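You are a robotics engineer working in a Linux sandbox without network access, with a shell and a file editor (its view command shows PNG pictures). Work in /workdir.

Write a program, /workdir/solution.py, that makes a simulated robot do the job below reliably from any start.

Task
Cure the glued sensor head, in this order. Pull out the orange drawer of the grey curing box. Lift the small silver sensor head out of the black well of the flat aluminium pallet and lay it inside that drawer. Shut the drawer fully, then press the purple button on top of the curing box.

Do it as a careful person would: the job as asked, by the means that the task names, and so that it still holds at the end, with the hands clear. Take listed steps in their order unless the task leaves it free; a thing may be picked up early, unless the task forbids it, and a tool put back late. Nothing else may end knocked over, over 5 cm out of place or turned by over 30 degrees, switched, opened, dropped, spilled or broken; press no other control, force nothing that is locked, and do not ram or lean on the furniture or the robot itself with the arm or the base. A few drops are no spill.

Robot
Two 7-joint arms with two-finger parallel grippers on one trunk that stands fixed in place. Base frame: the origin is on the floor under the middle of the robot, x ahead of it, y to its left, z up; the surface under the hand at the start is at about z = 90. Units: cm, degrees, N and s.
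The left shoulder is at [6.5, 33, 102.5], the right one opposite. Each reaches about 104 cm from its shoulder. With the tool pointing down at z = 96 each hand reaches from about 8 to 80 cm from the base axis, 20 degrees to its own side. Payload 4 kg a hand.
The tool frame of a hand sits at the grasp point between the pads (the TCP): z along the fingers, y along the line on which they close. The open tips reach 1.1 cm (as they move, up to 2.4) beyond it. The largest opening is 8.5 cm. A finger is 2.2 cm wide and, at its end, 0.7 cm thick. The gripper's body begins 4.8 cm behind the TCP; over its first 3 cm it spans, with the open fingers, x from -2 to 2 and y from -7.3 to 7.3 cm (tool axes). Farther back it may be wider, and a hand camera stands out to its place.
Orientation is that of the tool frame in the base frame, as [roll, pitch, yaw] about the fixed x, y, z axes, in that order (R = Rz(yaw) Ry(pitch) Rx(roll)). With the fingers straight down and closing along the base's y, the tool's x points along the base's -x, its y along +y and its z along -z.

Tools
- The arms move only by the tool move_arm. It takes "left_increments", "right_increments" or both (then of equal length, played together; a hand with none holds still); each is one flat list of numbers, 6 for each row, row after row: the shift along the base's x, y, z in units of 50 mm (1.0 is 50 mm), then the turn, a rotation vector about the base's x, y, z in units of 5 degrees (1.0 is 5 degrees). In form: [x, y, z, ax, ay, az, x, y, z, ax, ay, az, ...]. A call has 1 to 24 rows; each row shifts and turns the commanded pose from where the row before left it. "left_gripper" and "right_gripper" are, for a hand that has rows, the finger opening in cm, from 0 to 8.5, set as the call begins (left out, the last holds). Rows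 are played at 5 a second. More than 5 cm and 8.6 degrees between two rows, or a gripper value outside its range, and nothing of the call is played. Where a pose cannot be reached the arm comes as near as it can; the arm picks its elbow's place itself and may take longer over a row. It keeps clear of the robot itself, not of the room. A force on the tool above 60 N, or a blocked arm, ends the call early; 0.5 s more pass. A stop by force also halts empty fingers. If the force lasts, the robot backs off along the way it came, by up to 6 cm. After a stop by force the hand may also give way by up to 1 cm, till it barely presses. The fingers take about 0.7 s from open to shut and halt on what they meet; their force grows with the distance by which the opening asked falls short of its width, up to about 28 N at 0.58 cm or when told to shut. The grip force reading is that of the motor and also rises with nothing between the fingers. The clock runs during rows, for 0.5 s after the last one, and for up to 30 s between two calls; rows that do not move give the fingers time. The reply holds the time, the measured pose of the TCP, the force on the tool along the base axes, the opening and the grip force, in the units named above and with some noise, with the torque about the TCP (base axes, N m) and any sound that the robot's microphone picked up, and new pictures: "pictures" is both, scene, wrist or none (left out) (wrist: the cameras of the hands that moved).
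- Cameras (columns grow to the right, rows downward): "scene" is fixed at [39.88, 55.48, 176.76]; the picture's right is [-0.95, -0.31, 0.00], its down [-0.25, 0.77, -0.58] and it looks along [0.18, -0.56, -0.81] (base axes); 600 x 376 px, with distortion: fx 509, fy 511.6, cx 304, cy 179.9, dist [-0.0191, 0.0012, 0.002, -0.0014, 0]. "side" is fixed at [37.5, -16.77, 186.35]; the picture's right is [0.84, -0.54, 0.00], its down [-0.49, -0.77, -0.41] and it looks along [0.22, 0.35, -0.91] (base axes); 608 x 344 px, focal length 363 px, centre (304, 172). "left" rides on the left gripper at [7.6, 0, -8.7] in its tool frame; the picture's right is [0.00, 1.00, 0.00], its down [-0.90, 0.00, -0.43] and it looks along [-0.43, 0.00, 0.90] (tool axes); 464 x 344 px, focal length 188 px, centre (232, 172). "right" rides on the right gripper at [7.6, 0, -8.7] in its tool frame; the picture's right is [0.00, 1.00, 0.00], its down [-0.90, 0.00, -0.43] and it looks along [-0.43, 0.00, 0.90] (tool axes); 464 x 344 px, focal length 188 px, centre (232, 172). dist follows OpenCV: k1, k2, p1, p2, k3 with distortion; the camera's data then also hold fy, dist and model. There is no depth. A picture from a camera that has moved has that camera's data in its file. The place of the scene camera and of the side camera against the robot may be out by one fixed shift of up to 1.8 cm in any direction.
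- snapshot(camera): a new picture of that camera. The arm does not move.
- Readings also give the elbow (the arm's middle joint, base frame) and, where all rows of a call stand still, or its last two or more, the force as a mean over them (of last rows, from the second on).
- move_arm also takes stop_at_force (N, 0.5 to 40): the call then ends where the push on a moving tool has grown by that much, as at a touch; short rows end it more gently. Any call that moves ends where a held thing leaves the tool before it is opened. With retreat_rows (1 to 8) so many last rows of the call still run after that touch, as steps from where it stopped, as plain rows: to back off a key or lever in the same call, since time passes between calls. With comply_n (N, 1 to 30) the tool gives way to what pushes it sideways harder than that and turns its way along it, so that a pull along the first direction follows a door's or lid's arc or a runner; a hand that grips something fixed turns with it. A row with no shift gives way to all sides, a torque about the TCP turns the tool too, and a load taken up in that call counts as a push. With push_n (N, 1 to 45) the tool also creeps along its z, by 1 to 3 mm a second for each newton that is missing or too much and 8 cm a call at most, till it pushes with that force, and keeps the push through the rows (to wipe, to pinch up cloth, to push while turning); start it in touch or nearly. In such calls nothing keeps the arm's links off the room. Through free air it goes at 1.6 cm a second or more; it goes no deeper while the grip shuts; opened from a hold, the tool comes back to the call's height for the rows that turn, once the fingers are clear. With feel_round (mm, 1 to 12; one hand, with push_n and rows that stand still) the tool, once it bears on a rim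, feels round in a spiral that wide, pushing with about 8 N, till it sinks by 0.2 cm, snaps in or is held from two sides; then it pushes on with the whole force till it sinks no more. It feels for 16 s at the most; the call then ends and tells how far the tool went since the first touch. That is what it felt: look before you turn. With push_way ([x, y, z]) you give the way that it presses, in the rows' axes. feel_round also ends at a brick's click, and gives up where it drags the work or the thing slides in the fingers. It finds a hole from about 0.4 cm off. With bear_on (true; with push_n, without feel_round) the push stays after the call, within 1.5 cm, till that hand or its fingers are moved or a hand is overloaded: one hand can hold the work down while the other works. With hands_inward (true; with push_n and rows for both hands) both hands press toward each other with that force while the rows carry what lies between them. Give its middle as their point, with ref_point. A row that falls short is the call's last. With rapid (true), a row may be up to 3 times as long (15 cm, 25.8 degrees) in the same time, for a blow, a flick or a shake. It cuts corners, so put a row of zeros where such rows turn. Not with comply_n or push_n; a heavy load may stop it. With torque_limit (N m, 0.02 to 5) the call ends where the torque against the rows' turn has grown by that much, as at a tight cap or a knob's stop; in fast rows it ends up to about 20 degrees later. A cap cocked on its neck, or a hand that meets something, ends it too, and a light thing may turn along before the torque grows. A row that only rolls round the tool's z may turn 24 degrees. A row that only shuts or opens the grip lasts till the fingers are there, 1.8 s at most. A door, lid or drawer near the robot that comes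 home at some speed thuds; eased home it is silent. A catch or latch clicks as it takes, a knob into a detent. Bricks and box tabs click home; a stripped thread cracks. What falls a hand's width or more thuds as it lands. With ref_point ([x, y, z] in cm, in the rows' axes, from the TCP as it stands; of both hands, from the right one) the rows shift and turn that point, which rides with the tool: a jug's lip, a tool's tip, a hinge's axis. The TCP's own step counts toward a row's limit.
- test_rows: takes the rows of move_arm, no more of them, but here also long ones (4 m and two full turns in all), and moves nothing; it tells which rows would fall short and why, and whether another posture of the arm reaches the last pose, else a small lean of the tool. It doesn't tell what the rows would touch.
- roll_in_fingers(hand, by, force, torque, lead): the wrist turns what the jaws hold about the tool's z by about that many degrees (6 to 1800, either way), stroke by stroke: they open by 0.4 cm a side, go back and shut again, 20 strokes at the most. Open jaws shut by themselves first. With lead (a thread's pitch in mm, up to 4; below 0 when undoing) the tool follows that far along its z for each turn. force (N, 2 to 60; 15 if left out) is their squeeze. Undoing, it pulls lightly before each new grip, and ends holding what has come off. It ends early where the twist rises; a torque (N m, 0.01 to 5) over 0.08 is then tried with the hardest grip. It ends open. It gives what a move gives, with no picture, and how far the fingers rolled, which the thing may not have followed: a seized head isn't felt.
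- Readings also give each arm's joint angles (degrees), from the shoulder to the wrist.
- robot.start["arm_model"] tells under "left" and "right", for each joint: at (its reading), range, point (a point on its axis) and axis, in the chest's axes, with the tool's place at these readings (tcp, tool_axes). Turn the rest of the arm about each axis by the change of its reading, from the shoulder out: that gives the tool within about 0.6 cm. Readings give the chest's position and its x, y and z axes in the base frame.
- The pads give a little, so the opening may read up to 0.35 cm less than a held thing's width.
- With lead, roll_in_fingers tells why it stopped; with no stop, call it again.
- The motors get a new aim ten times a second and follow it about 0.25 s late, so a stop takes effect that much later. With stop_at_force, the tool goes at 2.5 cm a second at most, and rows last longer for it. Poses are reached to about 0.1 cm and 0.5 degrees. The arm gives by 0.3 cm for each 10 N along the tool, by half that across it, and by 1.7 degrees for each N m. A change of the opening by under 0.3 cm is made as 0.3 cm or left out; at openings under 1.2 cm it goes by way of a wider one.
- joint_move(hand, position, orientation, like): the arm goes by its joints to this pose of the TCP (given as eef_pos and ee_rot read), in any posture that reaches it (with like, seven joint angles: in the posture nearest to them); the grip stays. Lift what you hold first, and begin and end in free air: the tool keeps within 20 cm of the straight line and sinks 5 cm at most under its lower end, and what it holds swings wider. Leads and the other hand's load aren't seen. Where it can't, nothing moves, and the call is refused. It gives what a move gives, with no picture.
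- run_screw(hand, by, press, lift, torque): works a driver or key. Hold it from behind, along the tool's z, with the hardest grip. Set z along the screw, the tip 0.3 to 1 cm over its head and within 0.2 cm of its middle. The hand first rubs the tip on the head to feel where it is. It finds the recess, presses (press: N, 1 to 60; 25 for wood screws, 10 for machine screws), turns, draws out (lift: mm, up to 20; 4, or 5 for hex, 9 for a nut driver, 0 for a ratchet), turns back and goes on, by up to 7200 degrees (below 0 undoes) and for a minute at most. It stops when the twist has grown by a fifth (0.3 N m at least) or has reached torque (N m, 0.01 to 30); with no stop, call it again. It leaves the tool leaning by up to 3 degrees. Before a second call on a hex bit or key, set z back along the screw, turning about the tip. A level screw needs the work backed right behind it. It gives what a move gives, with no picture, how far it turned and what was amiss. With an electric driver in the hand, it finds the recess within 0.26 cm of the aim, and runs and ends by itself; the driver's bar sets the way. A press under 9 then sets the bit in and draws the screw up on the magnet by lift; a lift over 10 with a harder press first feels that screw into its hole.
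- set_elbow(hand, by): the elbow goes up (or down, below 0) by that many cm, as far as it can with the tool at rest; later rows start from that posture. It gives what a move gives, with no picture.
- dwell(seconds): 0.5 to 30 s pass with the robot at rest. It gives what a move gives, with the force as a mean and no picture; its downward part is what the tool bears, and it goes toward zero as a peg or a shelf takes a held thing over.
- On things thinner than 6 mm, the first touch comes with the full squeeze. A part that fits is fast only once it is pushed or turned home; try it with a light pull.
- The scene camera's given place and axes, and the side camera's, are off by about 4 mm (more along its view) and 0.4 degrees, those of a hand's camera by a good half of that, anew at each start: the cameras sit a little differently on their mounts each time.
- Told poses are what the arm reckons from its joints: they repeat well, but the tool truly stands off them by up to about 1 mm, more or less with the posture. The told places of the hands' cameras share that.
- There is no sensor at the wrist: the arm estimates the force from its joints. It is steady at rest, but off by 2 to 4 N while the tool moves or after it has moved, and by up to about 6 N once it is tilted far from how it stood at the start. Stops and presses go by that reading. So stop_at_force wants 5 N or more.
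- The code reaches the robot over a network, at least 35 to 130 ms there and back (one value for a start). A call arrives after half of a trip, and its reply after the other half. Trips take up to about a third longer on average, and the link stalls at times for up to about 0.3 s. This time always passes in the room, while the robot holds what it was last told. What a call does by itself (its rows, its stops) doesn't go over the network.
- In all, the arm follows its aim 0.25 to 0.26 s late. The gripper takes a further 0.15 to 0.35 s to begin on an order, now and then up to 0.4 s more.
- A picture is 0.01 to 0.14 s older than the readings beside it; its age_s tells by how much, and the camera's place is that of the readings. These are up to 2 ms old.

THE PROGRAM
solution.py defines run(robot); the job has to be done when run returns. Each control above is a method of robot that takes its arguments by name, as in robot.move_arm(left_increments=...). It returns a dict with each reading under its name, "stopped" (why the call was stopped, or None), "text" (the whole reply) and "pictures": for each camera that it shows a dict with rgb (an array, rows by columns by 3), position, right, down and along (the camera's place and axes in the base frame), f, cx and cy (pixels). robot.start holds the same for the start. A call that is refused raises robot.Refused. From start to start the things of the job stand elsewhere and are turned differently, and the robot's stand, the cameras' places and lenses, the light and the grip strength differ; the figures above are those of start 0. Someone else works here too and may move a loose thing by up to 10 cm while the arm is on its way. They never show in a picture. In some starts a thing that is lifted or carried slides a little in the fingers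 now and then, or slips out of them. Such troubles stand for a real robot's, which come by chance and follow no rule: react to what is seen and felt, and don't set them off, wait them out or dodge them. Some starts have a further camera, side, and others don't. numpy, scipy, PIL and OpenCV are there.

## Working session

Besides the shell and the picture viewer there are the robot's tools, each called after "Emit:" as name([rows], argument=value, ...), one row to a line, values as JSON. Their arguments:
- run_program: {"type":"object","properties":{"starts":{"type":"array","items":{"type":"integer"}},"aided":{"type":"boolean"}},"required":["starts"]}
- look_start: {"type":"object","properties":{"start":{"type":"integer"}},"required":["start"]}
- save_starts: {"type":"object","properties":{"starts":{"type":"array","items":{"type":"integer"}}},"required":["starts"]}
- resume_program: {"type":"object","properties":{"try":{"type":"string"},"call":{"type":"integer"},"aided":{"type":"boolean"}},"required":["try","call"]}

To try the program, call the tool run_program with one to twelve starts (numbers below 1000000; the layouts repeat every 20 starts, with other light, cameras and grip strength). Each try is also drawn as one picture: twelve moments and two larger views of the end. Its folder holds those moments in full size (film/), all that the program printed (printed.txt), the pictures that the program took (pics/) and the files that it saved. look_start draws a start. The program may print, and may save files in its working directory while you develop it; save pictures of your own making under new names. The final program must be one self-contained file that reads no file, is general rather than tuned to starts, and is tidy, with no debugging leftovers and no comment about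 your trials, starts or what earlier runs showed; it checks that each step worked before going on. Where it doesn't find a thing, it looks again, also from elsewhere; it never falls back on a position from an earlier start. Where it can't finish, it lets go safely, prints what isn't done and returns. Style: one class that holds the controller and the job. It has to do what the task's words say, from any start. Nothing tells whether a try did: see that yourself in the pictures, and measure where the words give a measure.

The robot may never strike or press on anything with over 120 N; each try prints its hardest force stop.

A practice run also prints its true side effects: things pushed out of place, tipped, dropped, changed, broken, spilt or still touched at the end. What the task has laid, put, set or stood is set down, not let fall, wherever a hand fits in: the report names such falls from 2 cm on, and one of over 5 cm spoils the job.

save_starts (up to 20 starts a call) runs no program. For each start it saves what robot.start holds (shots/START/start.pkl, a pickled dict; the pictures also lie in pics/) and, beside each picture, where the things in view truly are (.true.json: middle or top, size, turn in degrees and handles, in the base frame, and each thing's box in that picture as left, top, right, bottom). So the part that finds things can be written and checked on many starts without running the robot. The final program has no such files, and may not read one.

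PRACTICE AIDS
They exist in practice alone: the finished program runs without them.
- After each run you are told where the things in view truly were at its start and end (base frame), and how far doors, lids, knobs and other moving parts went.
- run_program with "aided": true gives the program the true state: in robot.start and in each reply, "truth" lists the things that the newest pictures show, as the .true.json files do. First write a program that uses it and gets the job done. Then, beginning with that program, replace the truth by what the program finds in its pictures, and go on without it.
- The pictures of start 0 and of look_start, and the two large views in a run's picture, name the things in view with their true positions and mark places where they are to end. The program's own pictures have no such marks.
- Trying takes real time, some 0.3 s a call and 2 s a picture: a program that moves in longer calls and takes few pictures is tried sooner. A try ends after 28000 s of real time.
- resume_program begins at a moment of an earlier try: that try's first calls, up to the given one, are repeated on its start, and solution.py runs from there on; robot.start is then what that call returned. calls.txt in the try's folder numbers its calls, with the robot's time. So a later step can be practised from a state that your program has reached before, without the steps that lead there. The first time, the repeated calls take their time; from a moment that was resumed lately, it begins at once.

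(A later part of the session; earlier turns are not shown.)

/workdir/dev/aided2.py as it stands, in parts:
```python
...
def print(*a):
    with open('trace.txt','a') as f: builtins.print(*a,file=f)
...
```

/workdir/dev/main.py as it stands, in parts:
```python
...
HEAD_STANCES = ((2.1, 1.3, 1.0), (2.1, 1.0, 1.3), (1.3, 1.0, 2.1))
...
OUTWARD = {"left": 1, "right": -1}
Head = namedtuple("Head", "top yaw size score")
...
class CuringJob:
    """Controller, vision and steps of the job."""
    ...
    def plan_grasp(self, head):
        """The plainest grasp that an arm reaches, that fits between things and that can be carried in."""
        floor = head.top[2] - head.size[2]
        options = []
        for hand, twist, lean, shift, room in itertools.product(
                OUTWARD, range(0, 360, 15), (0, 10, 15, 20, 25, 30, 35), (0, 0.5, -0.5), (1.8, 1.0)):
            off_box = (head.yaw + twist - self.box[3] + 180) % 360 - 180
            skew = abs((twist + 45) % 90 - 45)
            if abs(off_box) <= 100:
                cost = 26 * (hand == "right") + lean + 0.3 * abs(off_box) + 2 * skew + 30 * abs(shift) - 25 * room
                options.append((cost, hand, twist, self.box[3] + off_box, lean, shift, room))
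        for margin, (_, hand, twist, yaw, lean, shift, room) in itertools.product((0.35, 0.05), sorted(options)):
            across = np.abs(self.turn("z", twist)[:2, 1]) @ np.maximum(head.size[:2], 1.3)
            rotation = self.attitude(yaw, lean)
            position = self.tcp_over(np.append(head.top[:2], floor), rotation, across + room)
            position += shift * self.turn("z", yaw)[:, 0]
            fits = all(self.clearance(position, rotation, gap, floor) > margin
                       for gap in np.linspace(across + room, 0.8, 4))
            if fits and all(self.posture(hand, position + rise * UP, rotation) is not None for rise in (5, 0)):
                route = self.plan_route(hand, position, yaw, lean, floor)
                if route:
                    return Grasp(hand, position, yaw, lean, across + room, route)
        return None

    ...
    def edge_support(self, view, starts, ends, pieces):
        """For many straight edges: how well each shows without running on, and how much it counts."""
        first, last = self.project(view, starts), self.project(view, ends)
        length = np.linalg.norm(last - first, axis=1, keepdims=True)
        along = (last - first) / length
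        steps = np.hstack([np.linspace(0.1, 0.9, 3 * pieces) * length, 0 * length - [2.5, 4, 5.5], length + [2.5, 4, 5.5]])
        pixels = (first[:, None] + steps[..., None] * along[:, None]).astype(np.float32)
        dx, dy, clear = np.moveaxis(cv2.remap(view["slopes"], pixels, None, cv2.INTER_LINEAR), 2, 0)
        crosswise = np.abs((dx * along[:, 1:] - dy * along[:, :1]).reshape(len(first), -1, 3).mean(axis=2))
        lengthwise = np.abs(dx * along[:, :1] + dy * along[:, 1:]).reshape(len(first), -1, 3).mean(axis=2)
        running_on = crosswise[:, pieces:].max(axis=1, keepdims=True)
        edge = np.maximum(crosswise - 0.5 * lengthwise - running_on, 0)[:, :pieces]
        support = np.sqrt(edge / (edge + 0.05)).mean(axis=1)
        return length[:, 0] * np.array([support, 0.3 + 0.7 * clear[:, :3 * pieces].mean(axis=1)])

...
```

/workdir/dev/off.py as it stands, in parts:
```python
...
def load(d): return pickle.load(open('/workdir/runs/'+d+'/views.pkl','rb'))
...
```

```bash
cd /workdir; cat dev/hooks.py; cat dev/drops.py; cat dev/notes.sh; ls runs | tail -20; sed -n 860,900p runs/011_start65/trace.txt
```

```text
import pickle, time, builtins, traceback
class Dev(CuringJob):
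    def __init__(s,robot):
        super().__init__(robot); s.views=[]; s.f=open('trace.txt','w'); s.truth={}
        np.set_printoptions(precision=2,suppress=True)
    def say(s,*a): builtins.print(*a,file=s.f,flush=True)
    def send(s,rows,gap=None,**o):
        ok=super().send(rows,gap,**o); l=s.state; h=s.hand
        ex=[x[:110] for x in l['text'].split('\n') if not x.startswith(('left_','right_','chest','clock')) and 'allow a turn' not in x and 'changed by as much' not in x]
        s.say('  mv',l['clock'],h[0],l[h+'_eef_pos'],[round(x) for x in l[h+'_ee_rot']],'F',l[h+'_ft_force'],'g',l[h+'_finger_gap'],'j',[round(x) for x in l[h+'_joint angles']],'' if ok else 'STOP',ex or '')
        return ok
    def look(s,c):
        r=s.robot.snapshot(camera=c); v=s.view(r['pictures'][c],c)
        T={t['name']:t for t in r.get('truth',[])}; s.truth.update(T)
        v['n']=len(s.views); s.views.append(dict(pic=r['pictures'][c],cam=c,truth=T,state={k:x for k,x in s.state.items() if k not in('pictures','truth')},box=s.box,slide=s.slide,pallet=s.pallet,mount=dict(s.mount_error),caller=[f.name for f in traceback.extract_stack(limit=3)[:2]]))
        t=T.get('sensor head'); s.say('  look',v['n'],c,(t['centre'],t['yaw'],t['tilt']) if t else '')
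        return v
    def display(s,v):
        r=super().display(v)
        if s.idle_display is not None: s.say('display %.2f'%(r@s.idle_display))
        return r
def logged(name):
    def f(s,*a,**k):
        t=time.process_time(); r=getattr(CuringJob,name)(s,*a,**k)
        o=r._replace(route=[p for p,_ in r.route]) if isinstance(r,Grasp) else None if isinstance(r,dict) else [(x.top,round(float(x.score),3)) for x in r[:3]] if name=='new_things' else r
        s.say(name,str(o).replace('np.float32','').replace('np.float64','').replace('array',''),'(%.1fs)'%(time.process_time()-t),*(['box',s.box,'mount',s.mount_error['left']] if name=='find_box' else []))
        return r
    setattr(Dev,name,f)
for n in 'find_box measure_slide search_head refine_head new_things plan_grasp pick carry find_head drag_free open_drawer shut_drawer start_cure'.split(): logged(n)
def run(robot):
    j=Dev(robot)
    try: j.run()
    finally: pickle.dump(j.views,open('views.pkl','wb'))

class Drops(Dev):
    N=14; CORNER=.3; ZONE=(6.3,8.3)
    def note(s,*a): s.say('##',*a)
    def tr(s):
        t=s.truth.get('sensor head'); return (np.array(t['centre'])-s.box[:3]*[1,1,0]).round(1).tolist(),t['yaw'],t['tilt']
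    def load_head(s):
        rng=np.random.default_rng(int(s.robot.start['pictures']['scene']['rgb'].sum())%100000)
        s.plan_survey()
        for k in range(s.N):
            for tries in range(5):
                head=s.find_head()
                if s.in_tray(head):
                    s.note('in tray',(head.top-s.box[:3]*[1,1,0]).round(1),round(float(head.score),2),'true',s.tr())
                    head=s.inspect(head.top)
                g=s.plan_grasp(head)
                t=s.tr(); e=np.linalg.norm((head.top-s.box[:3]*[1,1,0]-t[0])[:2]); s.note('BAD' if e>.45 else 'ok','err %.1f'%e,int(head.yaw),'FSU'[HEAD_STANCES.index(head.size)],'%.2f'%head.score,'true',*t,g and (g.hand[0],round(g.yaw),g.lean,round(float(g.gap),1)))
                if g is None:
                    s.drag_free(head); s.note('dragged')
                elif s.pick(head,g): break
                else: s.note('PICK FAILED')
                s.rise()
            else: raise s.Failed('no pick')
            if k==s.N-1: s.carry(g); s.rise(); return CuringJob.load_head(s)
            s.move(np.append(s.pose()[0][:2],s.bench+11),s.pose()[1])
            s.use(s.hand)
            R=s.attitude(0,min(g.lean,20)); u=rng.random(); width=s.gap()
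            if u<s.CORNER:
                ex=np.array([1.05 if width<1.7 else .65, width/2])
                spot=np.append(s.pallet[:2]+rng.choice([-1,1],2)*([4.7,5.7]-ex-rng.uniform(.5,1.3,2)),s.bench+1.6)
                w=s.tcp_over(spot,R,2.1); s.move(np.append(w[:2],s.bench+11),R); s.move(w+1.0*UP,R,step=1.5); s.grip(width+.8)
                route=[w]; seg=0; way=0; d=0
            else:
                w=s.tcp_over(np.append(s.pallet[:2],s.bench+1.6),R,2.1)
                s.move(np.append(w[:2],s.bench+11),R)
                route=[p for p,_ in s.plan_route(s.hand,w,0,min(g.lean,20),s.bench+1.6)[:3]]
                s.move(route[0],R,step=1.5)
                L=[np.linalg.norm(b-a) for a,b in zip(route,route[1:])]
                d=sum(L)-rng.uniform(*s.ZONE) if s.ZONE else rng.uniform(0,sum(L))
                seg=0 if d<L[0] else 1
                if seg: s.move(route[1],R,step=1.5); d-=L[0]
                way=(route[seg+1]-route[seg])/L[seg]
                s.move(route[seg]+way*max(d-1.5,0),R,step=1.5)
                s.play(way*3,step=1.01,gap=width+1.2)
            s.carrying=False
            s.say('drop',k,'near',(route[seg]+way*d-s.box[:3]*[1,1,0]).round(1),'pallet',(s.pallet[:2]-s.box[:2]).round(1))
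            s.rise()
def run(robot):
    j=Drops(robot)
    try: j.run()
    finally: pickle.dump(j.views,open('views.pkl','wb'))
for d in /workdir/runs/$1; do echo == $(basename $d); grep -n "^##" $d/trace.txt | sed 's/## //; s/  */ /g' | cut -c1-120; done
007_start22
007_start23
007_start24
007_start25
007_start26
007_start27
007_start28
007_start29
007_start30
008_start25
009_start0
009_start4
009_start7
010_start40
010_start47
010_start52
010_start53
011_start60
011_start65
011_start71
  look 127 left ([61.2, 1.5, 90.5], 0.0, 180)
  mv 689.5 l [51.0, -16.44, 106.39] [180, 10, -180] F [1.3, 1.6, 1.5] g 8.48 j [48, 54, -20, 21, 25, 101, 127]  
  look 128 left ([61.2, 1.5, 90.5], 0.0, 180)
refine_head Head(top=([ 47.98, -21.15,  94.43]), yaw=60, size=(1.3, 1.0, 2.1), score=(0.3018623982153052)) (0.0s)
refine_head Head(top=([ 47.93, -20.86,  92.68]), yaw=63, size=(2.1, 1.3, 1.0), score=(0.3242520969457686)) (0.0s)
refine_head Head(top=([ 47.91, -21.49,  93.48]), yaw=60, size=(2.1, 1.0, 1.3), score=(0.3239796882295938)) (0.0s)
refine_head Head(top=([ 47.5 , -21.23,  93.18]), yaw=48, size=(2.1, 1.3, 1.0), score=(0.3222202126016126)) (0.0s)
refine_head Head(top=([ 47.62, -21.01,  93.48]), yaw=48, size=(2.1, 1.0, 1.3), score=(0.32362763227914126)) (0.0s)
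search_head Head(top=([ 47.93, -20.86,  92.68]), yaw=63, size=(2.1, 1.3, 1.0), score=(0.3242520969457686)) (0.6s)
new_things [(([62.37,  1.54, 90.73]), 0.138), (([60.37,  1.44, 90.73]), 0.13), (([ 69.67, -19.86,  90.73]), 0.045)] (0.2s)
  mv 692.3 l [60.77, -2.49, 99.97] [-179, 10, -180] F [0.3, 1.6, 0.3] g 8.48 j [27, 46, -23, 50, 22, 79, 136]  
  look 129 left ([61.2, 1.5, 90.5], 0.0, 180)
  mv 693.7 l [62.31, 5.62, 99.89] [180, 0, 180] F [-0.2, 0.1, 1.3] g 8.48 j [18, 50, -24, 41, 19, 92, 146]  
  look 130 left ([61.2, 1.5, 90.5], 0.0, 180)
  mv 694.9 l [62.31, 5.61, 103.87] [180, 0, 180] F [0.6, 0.3, 1.1] g 8.48 j [20, 50, -24, 32, 19, 100, 148]  
  mv 695.7 l [62.31, 5.63, 106.47] [180, 0, 180] F [0.5, -0.7, 0.2] g 8.48 j [21, 52, -24, 25, 19, 106, 149]  
refine_head Head(top=([61.07,  1.61, 91.38]), yaw=9, size=(2.1, 1.0, 1.3), score=(0.40196226428310017)) (0.0s)
refine_head Head(top=([61.19,  1.62, 91.08]), yaw=6, size=(2.1, 1.3, 1.0), score=(0.4870477537345751)) (0.0s)
refine_head Head(top=([61.19,  1.49, 91.08]), yaw=174, size=(2.1, 1.3, 1.0), score=(0.5103342520634476)) (0.0s)
refine_head Head(top=([61.22,  1.42, 91.08]), yaw=0, size=(2.1, 1.0, 1.3), score=(0.4336482333314926)) (0.0s)
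refine_head Head(top=([61.19,  1.49, 91.08]), yaw=-6, size=(2.1, 1.3, 1.0), score=(0.5103342520634476)) (0.0s)
search_head Head(top=([61.19,  1.49, 91.08]), yaw=174, size=(2.1, 1.3, 1.0), score=(0.5103342520634476)) (0.6s)
find_head Head(top=([61.19,  1.49, 91.08]), yaw=174, size=(2.1, 1.3, 1.0), score=(0.5103342520634476)) (1.7s)
plan_grasp None (2.7s)
## ok err 0.0 174 F 0.51 true [-2.2, -7.0, 90.5] 0.0 180 None
  mv 700.7 l [61.22, 0.91, 103.96] [180, 0, -180] F [-0.8, -0.4, -0.1] g 0.0 j [26, 54, -23, 25, 19, 103, 145]  
  mv 702.0 l [61.17, 0.91, 97.49] [-180, 0, -180] F [-2.0, -1.3, 0.6] g 0.0 j [22, 52, -24, 41, 19, 89, 142]  
  mv 703.9 l [61.17, 0.84, 94.16] [180, 0, -180] F [-0.8, -0.1, 2.5] g 0.0 j [22, 53, -24, 45, 19, 84, 141]  
  mv 707.1 l [61.19, 0.86, 93.39] [180, 0, -180] F [-0.8, 0.9, 2.7] g 0.0 j [22, 53, -24, 46, 19, 83, 141] STOP 
  mv 712.4 l [61.29, -2.5, 92.41] [180, 0, -180] F [1.7, 6.4, 6.4] g 0.0 j [26, 57, -23, 40, 20, 86, 139]  
drag_free None (0.2s)
## dragged
  mv 713.6 l [61.17, -2.69, 96.08] [180, 0, 180] F [1.4, -0.2, -1.3] g 0.0 j [27, 56, -23, 34, 19, 92, 140]  
  mv 714.9 l [58.56, -0.67, 106.46] [180, 0, 180] F [-0.8, -1.0, -0.1] g 0.0 j [28, 51, -23, 26, 19, 104, 142]  
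  mv 716.8 l [61.25, 8.36, 106.28] [-180, 0, 180] F [-0.1, 0.4, 1.3] g 8.53 j [17, 46, -25, 36, 18, 100, 149]  
  look 131 left ([61.3, 2.1, 90.5], 0.0, 180)
  mv 719.0 l [57.07, -3.82, 106.56] [180, 0, -180] F [0.6, -0.1, -1.2] g 8.53 j [32, 53, -23, 22, 19, 107, 139]  
  look 132 left ([61.3, 2.1, 90.5], 0.0, 180)
  mv 720.6 l [50.94, -16.44, 106.41] [180, 10, -180] F [0.9, 0.3, -0.1] g 8.53 j [48, 53, -19, 22, 24, 100, 127]  
  look 133 left ([61.3, 2.1, 90.5], 0.0, 180)
refine_head Head(top=([ 48.05, -21.32,  94.28]), yaw=141, size=(1.3, 1.0, 2.1), score=(0.30001009231553777)) (0.0s)
```

```bash
cd /workdir; sed -n 900,960p runs/011_start65/trace.txt | grep -v refine_head | cut -c1-220; cat dev/vw.py; cat dev/off.py; python3 dev/vw.py 011_start65 /tmp/a.png 126,129,130,131,132,134 3
```

```text
search_head Head(top=([ 47.67, -21.03,  93.48]), yaw=48, size=(2.1, 1.0, 1.3), score=(0.3289369940501779)) (0.7s)
new_things [(([62.37,  1.74, 90.73]), 0.096), (([60.37,  1.64, 90.73]), 0.092), (([66.77, 23.84, 90.73]), 0.048)] (0.3s)
  mv 724.2 l [62.45, -2.43, 99.91] [-180, 0, -180] F [1.2, -1.4, 1.5] g 8.53 j [29, 59, -22, 20, 19, 102, 144]  
  look 134 left ([61.3, 2.1, 90.5], 0.0, 180)
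  mv 726.2 l [62.36, 5.76, 99.9] [-180, 0, -180] F [-0.1, -0.1, 1.0] g 8.53 j [18, 50, -24, 42, 18, 91, 146]  
  look 135 left ([61.3, 2.1, 90.5], 0.0, 180)
  mv 727.5 l [62.34, 5.79, 103.85] [-180, 0, -180] F [-0.5, -0.4, -2.2] g 8.53 j [19, 50, -24, 34, 18, 98, 148]  
  mv 729.0 l [62.35, 5.85, 106.48] [-180, 0, -180] F [-0.7, -2.2, 0.0] g 8.53 j [21, 51, -23, 26, 18, 104, 149]  
search_head Head(top=([61.12,  1.93, 91.38]), yaw=12, size=(2.1, 1.0, 1.3), score=(0.33021637347707067)) (0.6s)
  mv 730.4 l [61.25, 8.42, 106.51] [-180, 0, 180] F [-0.6, -2.3, -1.6] g 8.53 j [17, 46, -24, 36, 17, 100, 149]  
  look 136 left ([61.3, 2.1, 90.5], 0.0, 180)
  mv 732.0 l [56.97, -4.0, 106.4] [180, 0, 180] F [-0.6, 1.2, -0.4] g 8.53 j [32, 52, -23, 22, 18, 106, 139]  
  look 137 left ([61.3, 2.1, 90.5], 0.0, 180)
  mv 734.1 l [51.1, -16.31, 106.45] [-180, 10, -180] F [-0.5, 1.7, 0.2] g 8.53 j [48, 53, -19, 22, 24, 100, 127]  
  look 138 left ([61.3, 2.1, 90.5], 0.0, 180)
search_head Head(top=([ 47.67, -21.  ,  93.48]), yaw=45, size=(2.1, 1.0, 1.3), score=(0.3423443896124707)) (0.6s)
new_things [(([62.47,  1.74, 90.73]), 0.088), (([60.37,  1.64, 90.73]), 0.084), (([53.97, 23.54, 90.73]), 0.066)] (0.2s)
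  mv 736.9 l [60.38, -2.38, 99.94] [180, 0, 180] F [-0.9, 0.0, -1.0] g 8.53 j [28, 54, -22, 31, 18, 97, 141]  
  look 139 left ([61.3, 2.1, 90.5], 0.0, 180)
  mv 738.9 l [60.39, 5.51, 99.81] [-180, 0, -180] F [-0.4, 0.2, -0.9] g 8.53 j [18, 46, -24, 48, 17, 88, 144]  
  look 140 left ([61.3, 2.1, 90.5], 0.0, 180)
  mv 740.1 l [60.35, 5.53, 103.86] [-180, 0, -180] F [0.5, 0.6, -1.8] g 8.53 j [19, 46, -24, 41, 17, 95, 145]  
  mv 741.6 l [60.36, 5.5, 106.49] [-180, 0, -180] F [1.0, -0.9, 0.6] g 8.53 j [20, 47, -24, 35, 17, 100, 146]  
search_head Head(top=([61.38,  2.  , 90.78]), yaw=9, size=(2.1, 1.3, 1.0), score=(0.33713631293092894)) (0.6s)
  mv 743.8 l [61.34, 8.45, 106.31] [-180, 0, 180] F [1.3, 0.0, 1.2] g 8.53 j [17, 46, -24, 36, 17, 100, 149]  
  look 141 left ([61.3, 2.1, 90.5], 0.0, 180)
  mv 745.9 l [56.98, -3.84, 106.56] [180, 0, 180] F [-0.3, -1.2, -0.5] g 8.53 j [32, 53, -22, 22, 18, 107, 140]  
  look 142 left ([61.3, 2.1, 90.5], 0.0, 180)
  mv 747.5 l [50.98, -16.46, 106.44] [180, 10, -180] F [0.4, 1.5, 0.2] g 8.53 j [48, 53, -18, 22, 24, 100, 127]  
  look 143 left ([61.3, 2.1, 90.5], 0.0, 180)
search_head Head(top=([ 48.01, -20.54,  93.18]), yaw=63, size=(2.1, 1.3, 1.0), score=(0.31593863038114217)) (0.6s)
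new_things [(([62.57,  1.84, 90.73]), 0.091), (([60.37,  1.64, 90.73]), 0.088), (([67.07, 24.04, 90.73]), 0.075)] (0.2s)
  mv 752.1 l [61.13, 19.98, 99.92] [-180, 0, -180] F [1.3, -0.5, 0.6] g 8.53 j [2, 40, -24, 61, 15, 82, 157]  
  look 144 left ([61.3, 2.1, 90.5], 0.0, 180)
  mv 753.4 l [67.01, 28.1, 99.89] [-180, 0, 180] F [0.4, 0.1, -1.0] g 8.53 j [-4, 47, -24, 47, 17, 88, 167]  
  look 145 left ([61.3, 2.1, 90.5], 0.0, 180)
import sys,pickle,numpy as np
from PIL import Image, ImageDraw
d,out=sys.argv[1],sys.argv[2]; idx=[int(x) for x in sys.argv[3].split(',')]; cols=int(sys.argv[4]) if len(sys.argv)>4 else 3
V=pickle.load(open(d+'/views.pkl','rb'))
ims=[]
for i in idx:
    im=Image.fromarray(V[i]['pic']['rgb']).resize((464,344)); ImageDraw.Draw(im).text((4,4),str(i),fill=(255,0,0)); ims.append(im)
W=Image.new('RGB',(464*cols,344*((len(ims)+cols-1)//cols)))
for k,im in enumerate(ims): W.paste(im,(464*(k%cols),344*(k//cols)))
W.save(out)
import sys,pickle,numpy as np,importlib
sys.path.insert(0,'/workdir/dev')
import main
np.set_printoptions(precision=2,suppress=True,linewidth=160)
class R:
    def __init__(s,rec): s.rec=rec
    def snapshot(s,camera): return {'pictures':{camera:s.rec['pic']}}
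def job():
    j=main.CuringJob.__new__(main.CuringJob); j.hand='left'; return j
def load(d): return pickle.load(open('/workdir/runs/'+d+'/views.pkl','rb'))
def scan(j,rec):
    j.robot=R(rec); j.state=rec['state']; j.box=rec['box']; j.slide=rec['slide']; j.pallet=rec['pallet']; j.mount_error=rec['mount']; j.hand=rec['cam']
    return j.scan()
def surveys(V):
    idx=[i for i,v in enumerate(V) if v['caller']=='find_head' or 'survey' in v['caller'] and isinstance(v['caller'],list)]
    return [idx[k:k+3] for k in range(0,len(idx),3)]Traceback (most recent call last):
  File "/workdir/dev/vw.py", line 4, in <module>
    V=pickle.load(open(d+'/views.pkl','rb'))
                  ~~~~^^^^^^^^^^^^^^^^^^^^^
FileNotFoundError: [Errno 2] No such file or directory: '011_start65/views.pkl'
```

```bash
cd /workdir; python3 dev/vw.py runs/011_start65 /tmp/a.png 126,129,130,131,134,139 3; sed -n 835,862p runs/011_start65/trace.txt | grep -v refine_head | cut -c1-200
```

```text
  mv 663.8 l [62.52, -2.13, 103.86] [180, 10, -177] F [-0.1, -0.1, 1.3] g 3.15 j [29, 49, -21, 35, 23, 90, 137]  
  mv 664.9 l [62.56, -2.17, 98.16] [-180, 10, -177] F [0.7, 1.3, 0.7] g 3.15 j [27, 49, -21, 47, 23, 79, 134]  
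  look 124 left ([62.8, -2.1, 90.5], 6.0, 180)
  mv 665.9 l [62.47, -2.13, 94.53] [-180, 10, -177] F [-0.2, -1.3, 1.6] g 3.15 j [26, 50, -21, 52, 24, 74, 132]  
  look 125 left ([62.8, -2.1, 90.5], 6.0, 180)
  mv 666.8 l [62.5, -2.24, 94.22] [180, 10, -177] F [-0.3, -0.8, 1.9] g 3.15 j [27, 50, -21, 52, 24, 74, 132]  
  mv 668.1 l [62.49, -2.11, 93.25] [180, 10, -177] F [0.9, -1.5, 0.2] g 3.15 j [26, 50, -21, 53, 24, 73, 132]  
  mv 670.9 l [62.48, -2.13, 92.53] [180, 10, -177] F [1.2, 0.1, 1.2] g 3.15 j [26, 51, -21, 54, 24, 72, 132] STOP 
  mv 671.6 l [62.47, -2.13, 92.75] [-180, 10, -177] F [0.9, -0.4, -0.5] g 3.15 j [26, 50, -21, 55, 24, 70, 132]  
  mv 673.6 l [62.48, -2.13, 92.77] [-180, 10, -177] F [0.8, -0.2, -0.5] g 1.28 j [26, 50, -21, 55, 24, 70, 132]  
pick True (0.1s)
  mv 674.7 l [62.48, -2.22, 100.92] [-180, 10, -177] F [-0.8, 1.1, -0.8] g 1.28 j [27, 48, -22, 43, 23, 83, 135]  
  mv 676.5 l [52.35, -16.75, 100.95] [180, 10, -180] F [0.9, 2.0, 1.6] g 1.28 j [45, 53, -20, 32, 25, 90, 124]  
  mv 677.9 l [52.35, -16.83, 96.28] [-180, 10, -180] F [-0.7, 1.2, 0.1] g 1.28 j [44, 54, -21, 40, 25, 83, 122]  
  mv 680.4 l [60.96, -4.53, 96.33] [-180, 10, 180] F [-0.4, -1.0, 1.0] g 1.28 j [28, 49, -22, 49, 24, 77, 134]  
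  mv 681.9 l [60.9, 0.1, 96.22] [180, 10, -180] F [-0.9, -0.2, 0.6] g 1.28 j [24, 45, -23, 58, 24, 72, 134]  
  mv 683.0 l [60.86, 3.02, 96.16] [180, 10, -180] F [0.1, -0.2, -0.5] g 2.48 j [20, 43, -23, 63, 24, 70, 136]  
drop 11 near [-2.5 -6.9 96.3] pallet [-10.7 -25.3]
  mv 684.2 l [60.87, 3.09, 100.1] [180, 10, -180] F [1.3, 0.8, 0.8] g 2.48 j [21, 42, -24, 58, 23, 76, 138]  
  mv 685.1 l [60.83, 2.96, 106.53] [180, 10, -180] F [-1.2, 1.0, -0.4] g 2.48 j [22, 41, -24, 47, 22, 87, 140]  
  mv 686.6 l [61.28, 8.45, 106.37] [-180, 0, 180] F [0.3, -1.5, 1.4] g 8.48 j [16, 46, -26, 37, 18, 99, 149]  
  look 126 left ([61.2, 1.5, 90.5], 0.0, 180)
  mv 688.0 l [56.99, -3.88, 106.45] [180, 0, 180] F [1.6, 0.4, -0.1] g 8.48 j [31, 52, -24, 23, 20, 106, 139]  
  look 127 left ([61.2, 1.5, 90.5], 0.0, 180)
  mv 689.5 l [51.0, -16.44, 106.39] [180, 10, -180] F [1.3, 1.6, 1.5] g 8.48 j [48, 54, -20, 21, 25, 101, 127]  
  look 128 left ([61.2, 1.5, 90.5], 0.0, 180)
```

View /tmp/a.png

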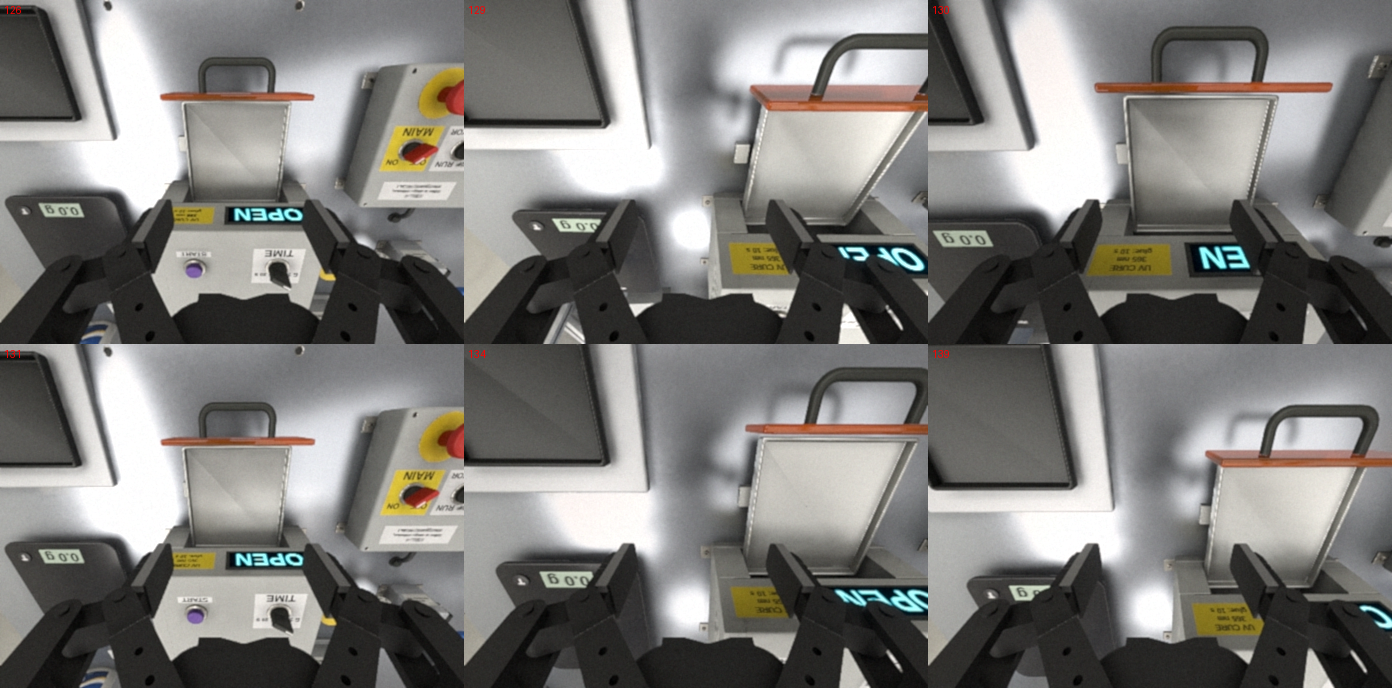

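```bash
cd /workdir; sh dev/notes.sh '011*' | cut -c1-90 | awk '{ $1=""; print }' | grep -v "in tray" | paste -sd'|' | sed 's/| PICK FAILED/ XXX/g; s/| dragged/ DRAG/g' | tr '|' '\n' | grep -E "XXX|DRAG|, (25|30|35),|==" | head -70
```

```text
 err 0.2 90 F 0.70 true [-1.8, -8.7, 90.5] -86.0 0 ('l', 90, 30, 3.1)
 err 0.2 150 F 0.64 true [-2.6, -7.8, 90.5] 145.0 0 ('l', 60, 30, 3.1)
 err 0.2 90 F 0.69 true [-1.0, -7.8, 90.5] 88.0 0 ('l', 75, 35, 3.6)
 err 0.2 0 F 0.64 true [-2.9, -8.6, 90.5] -180.0 180 ('l', 90, 30, 3.9)
 err 0.1 3 F 0.76 true [-5.3, -29.1, 92.1] 0.0 0 ('l', -57, 30, 3.5)
 err 0.2 -6 F 0.58 true [-2.4, -7.1, 90.5] 0.0 0 ('l', 84, 35, 3.9)
 err 0.1 0 S 0.65 true [-0.9, -7.9, 90.6] -1.0 90 ('l', 75, 35, 4.2)
 err 0.5 93 S 0.45 true [3.5, -13.5, 90.5] -91.0 0 ('l', 3, 25, 3.9)
 err 0.0 87 F 0.79 true [-7.7, -21.4, 92.1] -91.0 0 ('l', 42, 35, 4.2)
 err 0.1 84 F 0.61 true [-2.0, -7.8, 90.5] -94.0 0 ('l', 69, 25, 2.8)
 err 0.1 99 U 0.41 true [-1.8, -7.9, 91.0] -168.0 90 ('l', 69, 25, 2.8)
 err 0.1 117 F 0.60 true [-1.1, -3.7, 92.6] -58.0 0 ('l', -48, 35, 2.8)
 err 0.1 0 F 0.50 true [-2.3, -8.1, 90.5] 0.0 180 ('l', 60, 35, 3.5)
 err 0.9 6 F 0.60 true [-2.3, -8.1, 90.5] 0.0 180 ('l', 66, 35, 4.3)
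 err 0.2 90 F 0.52 true [-2.2, -7.7, 90.5] -91.0 0 ('l', 90, 35, 3.1)
 err 0.2 6 S 0.59 true [-2.3, -7.9, 90.5] -180.0 0 ('l', 81, 35, 4.2)
 err 0.2 90 F 0.77 true [-6.6, -21.7, 92.1] 91.0 0 ('l', 30, 30, 3.5)
 err 0.2 87 F 0.76 true [-6.9, -29.5, 92.1] 88.0 0 ('l', -48, 30, 3.4)
 err 0.1 -3 S 0.53 true [-2.3, -8.5, 90.6] 176.0 90 ('l', 87, 30, 3.9)
 err 0.3 90 F 0.56 true [-6.5, -7.9, 90.6] 97.0 90 ('l', 90, 35, 3.1)
 err 0.3 93 F 0.57 true [-6.5, -7.9, 90.6] 97.0 90 ('l', 93, 30, 3.1)
 err 0.1 171 U 0.47 true [-2.2, -7.8, 91.0] -179.0 90 ('l', 81, 35, 3.1)
```

```bash
cd /workdir; grep -h "^display" runs/*/trace.txt | sort | uniq -c | head -40; cat dev/t_map.py
```

```text
      1 display 0.50
      1 display 0.53
      1 display 0.97
      1 display 0.98
from off import *
from multiprocessing import Pool
import time
st=pickle.load(open('/workdir/shots/0/start.pkl','rb'))
class Rb: start=st
def mk(H):
    j=main.CuringJob(Rb); j.hand='left'; j.box=np.array([*H,94.2,0.]); j.slide=11.5; j.pallet=np.array([H[0]-8,H[1]-25.5,90.]); return j
def one(a):
    H,x,y,yaw,k=a; j=mk(H); size=main.HEAD_STANCES[k]
    g=j.plan_grasp(main.Head(np.array([H[0]+x,H[1]+y,90+size[2]]),yaw,size,1))
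    return '   --   ' if g is None else '%s%4d/%2d '%(g.hand[0],g.yaw,g.lean)
if __name__=='__main__':
    xs=(-6,-5,-4,-3,-2,-1,0)
    for H in ((63.4,23.5),(68.4,13.5)):
        print(H,xs)
        for y,yaw in ((-6.8,0),(-7.3,0),(-7.3,90),(-8,45),(-9,90)):
            t=time.time()
            with Pool(2) as p: print(y,yaw,''.join(p.map(one,[(H,x,y,yaw,0) for x in xs])),'%.0fs'%(time.time()-t))
```

```bash
cd /workdir; cat > dev/stats.py <<'E'
import sys,glob,re
for d in sorted(glob.glob('/workdir/runs/'+sys.argv[1])):
    L=[l[3:].strip() for l in open(d+'/trace.txt') if l.startswith('##')]
    print('==',d[-14:]); out=[]
    for l in L:
        if l.startswith('PICK'): out[-1]+='  XXX'
        elif l.startswith('dragged'): out[-1]+='  DRAG'
        elif l.startswith('in tray'): continue
        else: out.append(l)
    for o in out:
        if len(sys.argv)<3 or re.search(sys.argv[2],o): print(o)
E
python3 dev/stats.py '011*' 'XXX|DRAG|, (25|30|35),' | cut -c1-100
```

```text
== ns/011_start60
ok err 0.1 90 F 0.79 true [-8.0, -25.4, 92.1] -90.0 0 ('l', 0, 0, 3.9)  XXX
ok err 0.2 90 F 0.70 true [-1.8, -8.7, 90.5] -86.0 0 ('l', 90, 30, 3.1)
ok err 0.2 150 F 0.64 true [-2.6, -7.8, 90.5] 145.0 0 ('l', 60, 30, 3.1)
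ok err 0.2 90 F 0.69 true [-1.0, -7.8, 90.5] 88.0 0 ('l', 75, 35, 3.6)
ok err 0.2 0 F 0.62 true [-6.0, -6.9, 90.5] -179.0 180 None  DRAG
ok err 0.2 0 F 0.64 true [-2.9, -8.6, 90.5] -180.0 180 ('l', 90, 30, 3.9)
ok err 0.1 87 S 0.57 true [-6.2, -7.6, 90.5] 87.0 0 None  DRAG
ok err 0.1 3 F 0.76 true [-5.3, -29.1, 92.1] 0.0 0 ('l', -57, 30, 3.5)  XXX
ok err 0.1 -3 F 0.75 true [-4.3, -29.8, 92.1] -6.0 0 None  DRAG
ok err 0.2 0 F 0.77 true [-5.2, -29.7, 92.1] 0.0 0 None  DRAG
ok err 0.2 -6 F 0.58 true [-2.4, -7.1, 90.5] 0.0 0 ('l', 84, 35, 3.9)  XXX
ok err 0.2 15 F 0.50 true [-1.4, -6.7, 90.5] 16.0 0 None  DRAG
ok err 0.2 48 S 0.60 true [-1.8, -4.0, 92.7] 45.0 90 None  DRAG
ok err 0.1 0 S 0.65 true [-0.9, -7.9, 90.6] -1.0 90 ('l', 75, 35, 4.2)
== ns/011_start65
ok err 0.1 90 F 0.63 true [-3.4, -8.0, 90.5] -89.0 0 ('l', 90, 10, 2.3)  XXX
BAD err 0.5 93 S 0.45 true [3.5, -13.5, 90.5] -91.0 0 ('l', 3, 25, 3.9)
ok err 0.0 87 F 0.79 true [-7.7, -21.4, 92.1] -91.0 0 ('l', 42, 35, 4.2)  XXX
ok err 0.1 84 F 0.83 true [-7.2, -20.7, 92.1] -94.0 0 None  DRAG
ok err 0.1 84 F 0.61 true [-2.0, -7.8, 90.5] -94.0 0 ('l', 69, 25, 2.8)
ok err 0.1 12 U 0.54 true [-1.7, -7.3, 91.0] 116.0 90 None  DRAG
ok err 0.1 99 U 0.41 true [-1.8, -7.9, 91.0] -168.0 90 ('l', 69, 25, 2.8)
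ok err 0.1 117 F 0.60 true [-1.1, -3.7, 92.6] -58.0 0 ('l', -48, 35, 2.8)
ok err 0.1 0 F 0.50 true [-2.3, -8.1, 90.5] 0.0 180 ('l', 60, 35, 3.5)  XXX
BAD err 0.9 6 F 0.60 true [-2.3, -8.1, 90.5] 0.0 180 ('l', 66, 35, 4.3)  XXX
BAD err 1.9 6 F 0.51 true [-2.3, -8.1, 90.5] 0.0 180 None  DRAG
ok err 0.0 174 F 0.51 true [-2.2, -7.0, 90.5] 0.0 180 None  DRAG
== ns/011_start71
ok err 0.2 90 F 0.52 true [-2.2, -7.7, 90.5] -91.0 0 ('l', 90, 35, 3.1)
ok err 0.1 0 F 0.86 true [-12.5, -21.5, 92.1] 180.0 0 None  DRAG
ok err 0.2 6 S 0.59 true [-2.3, -7.9, 90.5] -180.0 0 ('l', 81, 35, 4.2)
ok err 0.2 90 F 0.77 true [-6.6, -21.7, 92.1] 91.0 0 ('l', 30, 30, 3.5)  XXX
ok err 0.1 90 F 0.61 true [-5.6, -21.0, 92.1] 86.0 0 None  DRAG
ok err 0.2 87 F 0.76 true [-6.9, -29.5, 92.1] 88.0 0 ('l', -48, 30, 3.4)  XXX
ok err 0.2 93 F 0.63 true [-5.9, -30.2, 92.1] 103.0 0 None  DRAG
ok err 0.1 -3 S 0.53 true [-2.3, -8.5, 90.6] 176.0 90 ('l', 87, 30, 3.9)
ok err 0.3 90 F 0.56 true [-6.5, -7.9, 90.6] 97.0 90 ('l', 90, 35, 3.1)  XXX
ok err 0.3 93 F 0.57 true [-6.5, -7.9, 90.6] 97.0 90 ('l', 93, 30, 3.1)
ok err 0.2 18 U 0.71 true [-14.2, -23.5, 92.6] -168.0 90 None  DRAG
ok err 0.1 171 U 0.47 true [-2.2, -7.8, 91.0] -179.0 90 ('l', 81, 35, 3.1)
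ok err 0.2 3 F 0.78 true [-12.2, -29.8, 92.1] 0.0 0 None  DRAG
```

```bash
cd /workdir; python3 - <<'E'
s=open('dev/main.py').read()
old=s[s.index("        for hand, twist, lean, shift, room in itertools.product(\n"):s.index("        for margin, (_, hand, twist")]
new='''        for hand, face, skew, lean, shift, room in itertools.product(
                OUTWARD, range(0, 360, 90), (0, 15, -15), (0, 10, 15, 20, 25, 30, 35), (0, 0.5, -0.5), (1.8, 1.0)):
            off_box = (head.yaw + face + skew - self.box[3] + 180) % 360 - 180
            if abs(off_box) <= 100:
                cost = 26 * (hand == "right") + lean + 0.3 * abs(off_box) + 2 * abs(skew) + 30 * abs(shift) - 25 * room
                options.append((cost, hand, face + skew, self.box[3] + off_box, lean, shift, room))
'''
s=s.replace(old,new)
old=s[s.index("        steps = np.hstack([np.linspace(0.1, 0.9"):s.index("        pixels = (first[:, None] + steps")]
new='''        past = np.tile([2.5, 4, 5.5], (len(first), 1))
        steps = np.hstack([np.linspace(0.1, 0.9, 3 * pieces) * length, -past, length + past])
'''
s=s.replace(old,new)
open('dev/main.py','w').write(s)
E
awk 'length>120{print FILENAME": "FNR": "length}' dev/main.py; cat dev/t_well.py; cat dev/data.py; nproc; ls shots | tr '\n' ' '
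```

```text
from data import *
import time
R=[]
for kind,d,idx,t,V in dataset(['009*']):
    if kind!='survey': continue
    j=job(); vs=[scan(j,V[i]) for i in idx]; j.pallet=next((p for p in map(j.spot_pallet,vs[::-1]) if p is not None),j.pallet)
    t0=time.time(); b=j.brightest_in_well(vs[2]); h=j.search_head(vs[1:],b); c=np.array(t['centre'])
    inw=np.all(np.abs((c-np.append(j.pallet[:2],0))@j.turn('z',j.pallet[2]))[:2]<[5.7,4.7])
    R.append((inw,h.score,np.linalg.norm((h.top-c)[:2]),np.linalg.norm((b-c)[:2]),time.time()-t0))
R=np.array(R,float); print(R[R[:,0]==1]); print(np.sort(R[R[:,0]==0][:,1])[-8:])
from off import *
import glob,os
def dataset(pats):
    """(kind, run, [indices], truth, V)"""
    out=[]
    for d in sorted(os.path.basename(x) for p in pats for x in glob.glob('/workdir/runs/'+p)):
        V=load(d); t=None; i=0; T=[]
        for v in V:
            t=v['truth'].get('sensor head',t); T.append(t)
        seen=set()
        while i<len(V):
            c=V[i]['caller']
            if 'inspect' in c:
                n=2
                out.append(('inspect',d,list(range(i,i+n)),T[i+n-1],V)); i+=n
            elif 'survey' in c:
                out.append(('survey',d,[i,i+1,i+2],T[i+2],V)); i+=3
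            elif 'pick' in c:
                out.append(('pick',d,[i],T[i],V)); i+=1
            else: i+=1
    return out
def stance(j,t):
    c=np.array(t['centre']); h=2*(c[2]-float(j.floor(c[None])[0])+j.bench-90)
    if t['tilt'] in (0,180) or t['tilt']<10 or t['tilt']>170: return 0
    return 2 if h>1.75 else 1
2
0 1 10 11 12 13 14 15 16 17 18 19 2 3 4 5 6 7 8 9 
```

```bash
cd /workdir; ls shots/3 shots/3/pics; python3 - <<'E'
import json,glob
for k in range(20):
    T={}
    for f in glob.glob(f'shots/{k}/pics/*.true.json'):
        d=json.load(open(f)); d=d if isinstance(d,list) else d.get('things',d)
        for t in d: T[t['name']]=t
    if k==0: print({n:{a:b for a,b in t.items() if a!='box'} for n,t in T.items() if any(w in n for w in('pallet','head','curing','drawer'))})
E
```

```text
shots/3:
pics
start.pkl

shots/3/pics:
000_left.json
000_left.png
000_left.true.json
000_right.json
000_right.png
000_right.true.json
000_scene.json
000_scene.png
000_scene.true.json
000_side.json
000_side.png
000_side.true.json
{'curing drawer': {'name': 'curing drawer', 'centre': [71.0, 23.5, 92.7], 'handles': [[63.4, 23.5, 94.2]], 'moves': 'slides', 'axis': [-1.0, 0.0, 0.0], 'now': 0.0, 'shut_open': [0.0, 11.5]}, 'sensor head': {'name': 'sensor head', 'centre': [55.4, -2.0, 92.1], 'size': [2.1, 1.3, 1.0], 'yaw': -90.0, 'tilt': 0, 'foot_top_z': [91.6, 92.6]}, 'conveyor pallet': {'name': 'conveyor pallet', 'centre': [55.4, -2.0, 91.2], 'size': [19.0, 16.5, 2.4], 'yaw': -90.0, 'tilt': 0, 'foot_top_z': [90.0, 92.4]}}
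```

```bash
cd /workdir; cat > dev/t_all.py <<'E'
from off import *
from multiprocessing import Pool
import json,glob,time
def layout(k):
    T={}
    for f in glob.glob(f'/workdir/shots/{k}/pics/*.true.json'):
        d=json.load(open(f)); d=d if isinstance(d,list) else d.get('things',d)
        for t in d: T[t['name']]=t
    return T
def one(k):
    T=layout(k)
    class Rb: start=pickle.load(open(f'/workdir/shots/{k}/start.pkl','rb'))
    d=T['curing drawer']; a=d['axis']; p=T['conveyor pallet']; h=T['sensor head']
    j=main.CuringJob(Rb); j.hand='left'; j.box=np.array([*d['handles'][0],np.degrees(np.arctan2(-a[1],-a[0]))]); j.slide=11.5
    j.pallet=np.array([*p['centre'][:2],p['yaw']%180])
    out='%2d box %s pal %s head %s %d:'%(k,j.box[[0,1,3]].round(0),j.pallet.round(0),np.round(np.subtract(h['centre'][:2],p['centre'][:2]),1),h['yaw'])
    for off,yaw in (((0,0),h['yaw']),((0,0),45),((3,3),90),((3,-4),90),((-3,-4),90),((3,-3),135)):
        g=j.plan_grasp(main.Head(np.array([p['centre'][0]+off[0],p['centre'][1]+off[1],92.6]),yaw,main.HEAD_STANCES[0],1))
        out+='   --   ' if g is None else ' %s%4d/%2d'%(g.hand[0],g.yaw,g.lean)
    return out
if __name__=='__main__':
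    with Pool(2) as p: print('\n'.join(p.map(one,range(20))))
E
cd dev; time python3 t_all.py
```

```text
 0 box [63. 24. -0.] pal [55. -2. 90.] head [0. 0.] -90: l   0/ 0 l  45/ 0 l  15/35   --      --    l -45/35
 1 box [63. 28. -0.] pal [44.  3. 90.] head [0. 0.] -90: l   0/ 0 l  45/ 0 l  15/35   --      --    l -45/35
 2 box [58. 24. -0.] pal [45. -6. 90.] head [0. 0.] -90: l   0/ 0 l  45/ 0 l  15/35   --      --    l -45/35
 3 box [63.  8. -0.] pal [ 50. -13.  90.] head [0. 0.] -90: l   0/ 0 l  45/ 0 l  15/35   --      --    l -45/35
 4 box [63.  8. -0.] pal [ 44. -17.  90.] head [0. 0.] -90: l   0/ 0 l  45/ 0 l  15/35   --      --    l -45/35
 5 box [63.  8. -0.] pal [ 53. -17.  90.] head [0. 0.] -90: l   0/10 l -45/10 l  15/35   --      --    l -45/35
 6 box [58. 14. -0.] pal [ 39. -12.  90.] head [0. 0.] -90: l   0/ 0 l  45/ 0 l  15/35   --      --    l -45/35
 7 box [58. 24. -0.] pal [54. -2. 90.] head [0. 0.] -90: l   0/ 0 l  45/ 0 l  15/35   --      --    l -45/35
 8 box [63. 18. -0.] pal [56. -7. 90.] head [0. 0.] -90: l   0/ 0 l  45/ 0 l  15/35   --      --    l -45/35
 9 box [58. 14. -0.] pal [ 51. -12.  90.] head [0. 0.] -90: l   0/ 0 l  45/ 0 l  15/35   --      --    l -45/35
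10 box [58. 14. -0.] pal [ 39. -12.  90.] head [0. 0.] -90: l   0/ 0 l  45/ 0 l  15/35   --      --    l -45/35
11 box [58. 24. -0.] pal [48. -2. 90.] head [0. 0.] -90: l   0/ 0 l  45/ 0 l  15/35   --      --    l -45/35
12 box [63. 24. -0.] pal [59. -2. 90.] head [0. 0.] -90: l   0/ 0 l  45/ 0 l  15/35   --      --    l -45/35
13 box [58. 14. -0.] pal [ 53. -12.  90.] head [0. 0.] -90: l   0/ 0 l  45/ 0 l  15/35   --      --    l -45/35
14 box [58. 24. -0.] pal [42. -2. 90.] head [0. 0.] -90: l   0/ 0 l  45/ 0 l  15/35   --      --    l -45/35
15 box [58. 24. -0.] pal [49. -2. 90.] head [0. 0.] -90: l   0/ 0 l  45/ 0 l  15/35   --      --    l -45/35
16 box [68. 14. -0.] pal [ 64. -12.  90.] head [0. 0.] -90: l   0/15 l -45/15 l  15/35   --      --    l -45/35
17 box [58. 24. -0.] pal [54. -2. 90.] head [0. 0.] -90: l   0/ 0 l  45/ 0 l  15/35   --      --    l -45/35
18 box [58. 24. -0.] pal [50. -2. 90.] head [0. 0.] -90: l   0/ 0 l  45/ 0 l  15/35   --      --    l -45/35
19 box [58. 24. -0.] pal [50. -2. 90.] head [0. 0.] -90: l   0/ 0 l  45/ 0 l  15/35   --      --    l -45/35
real	0m42.655s
user	1m17.188s
sys	0m0.101s
```

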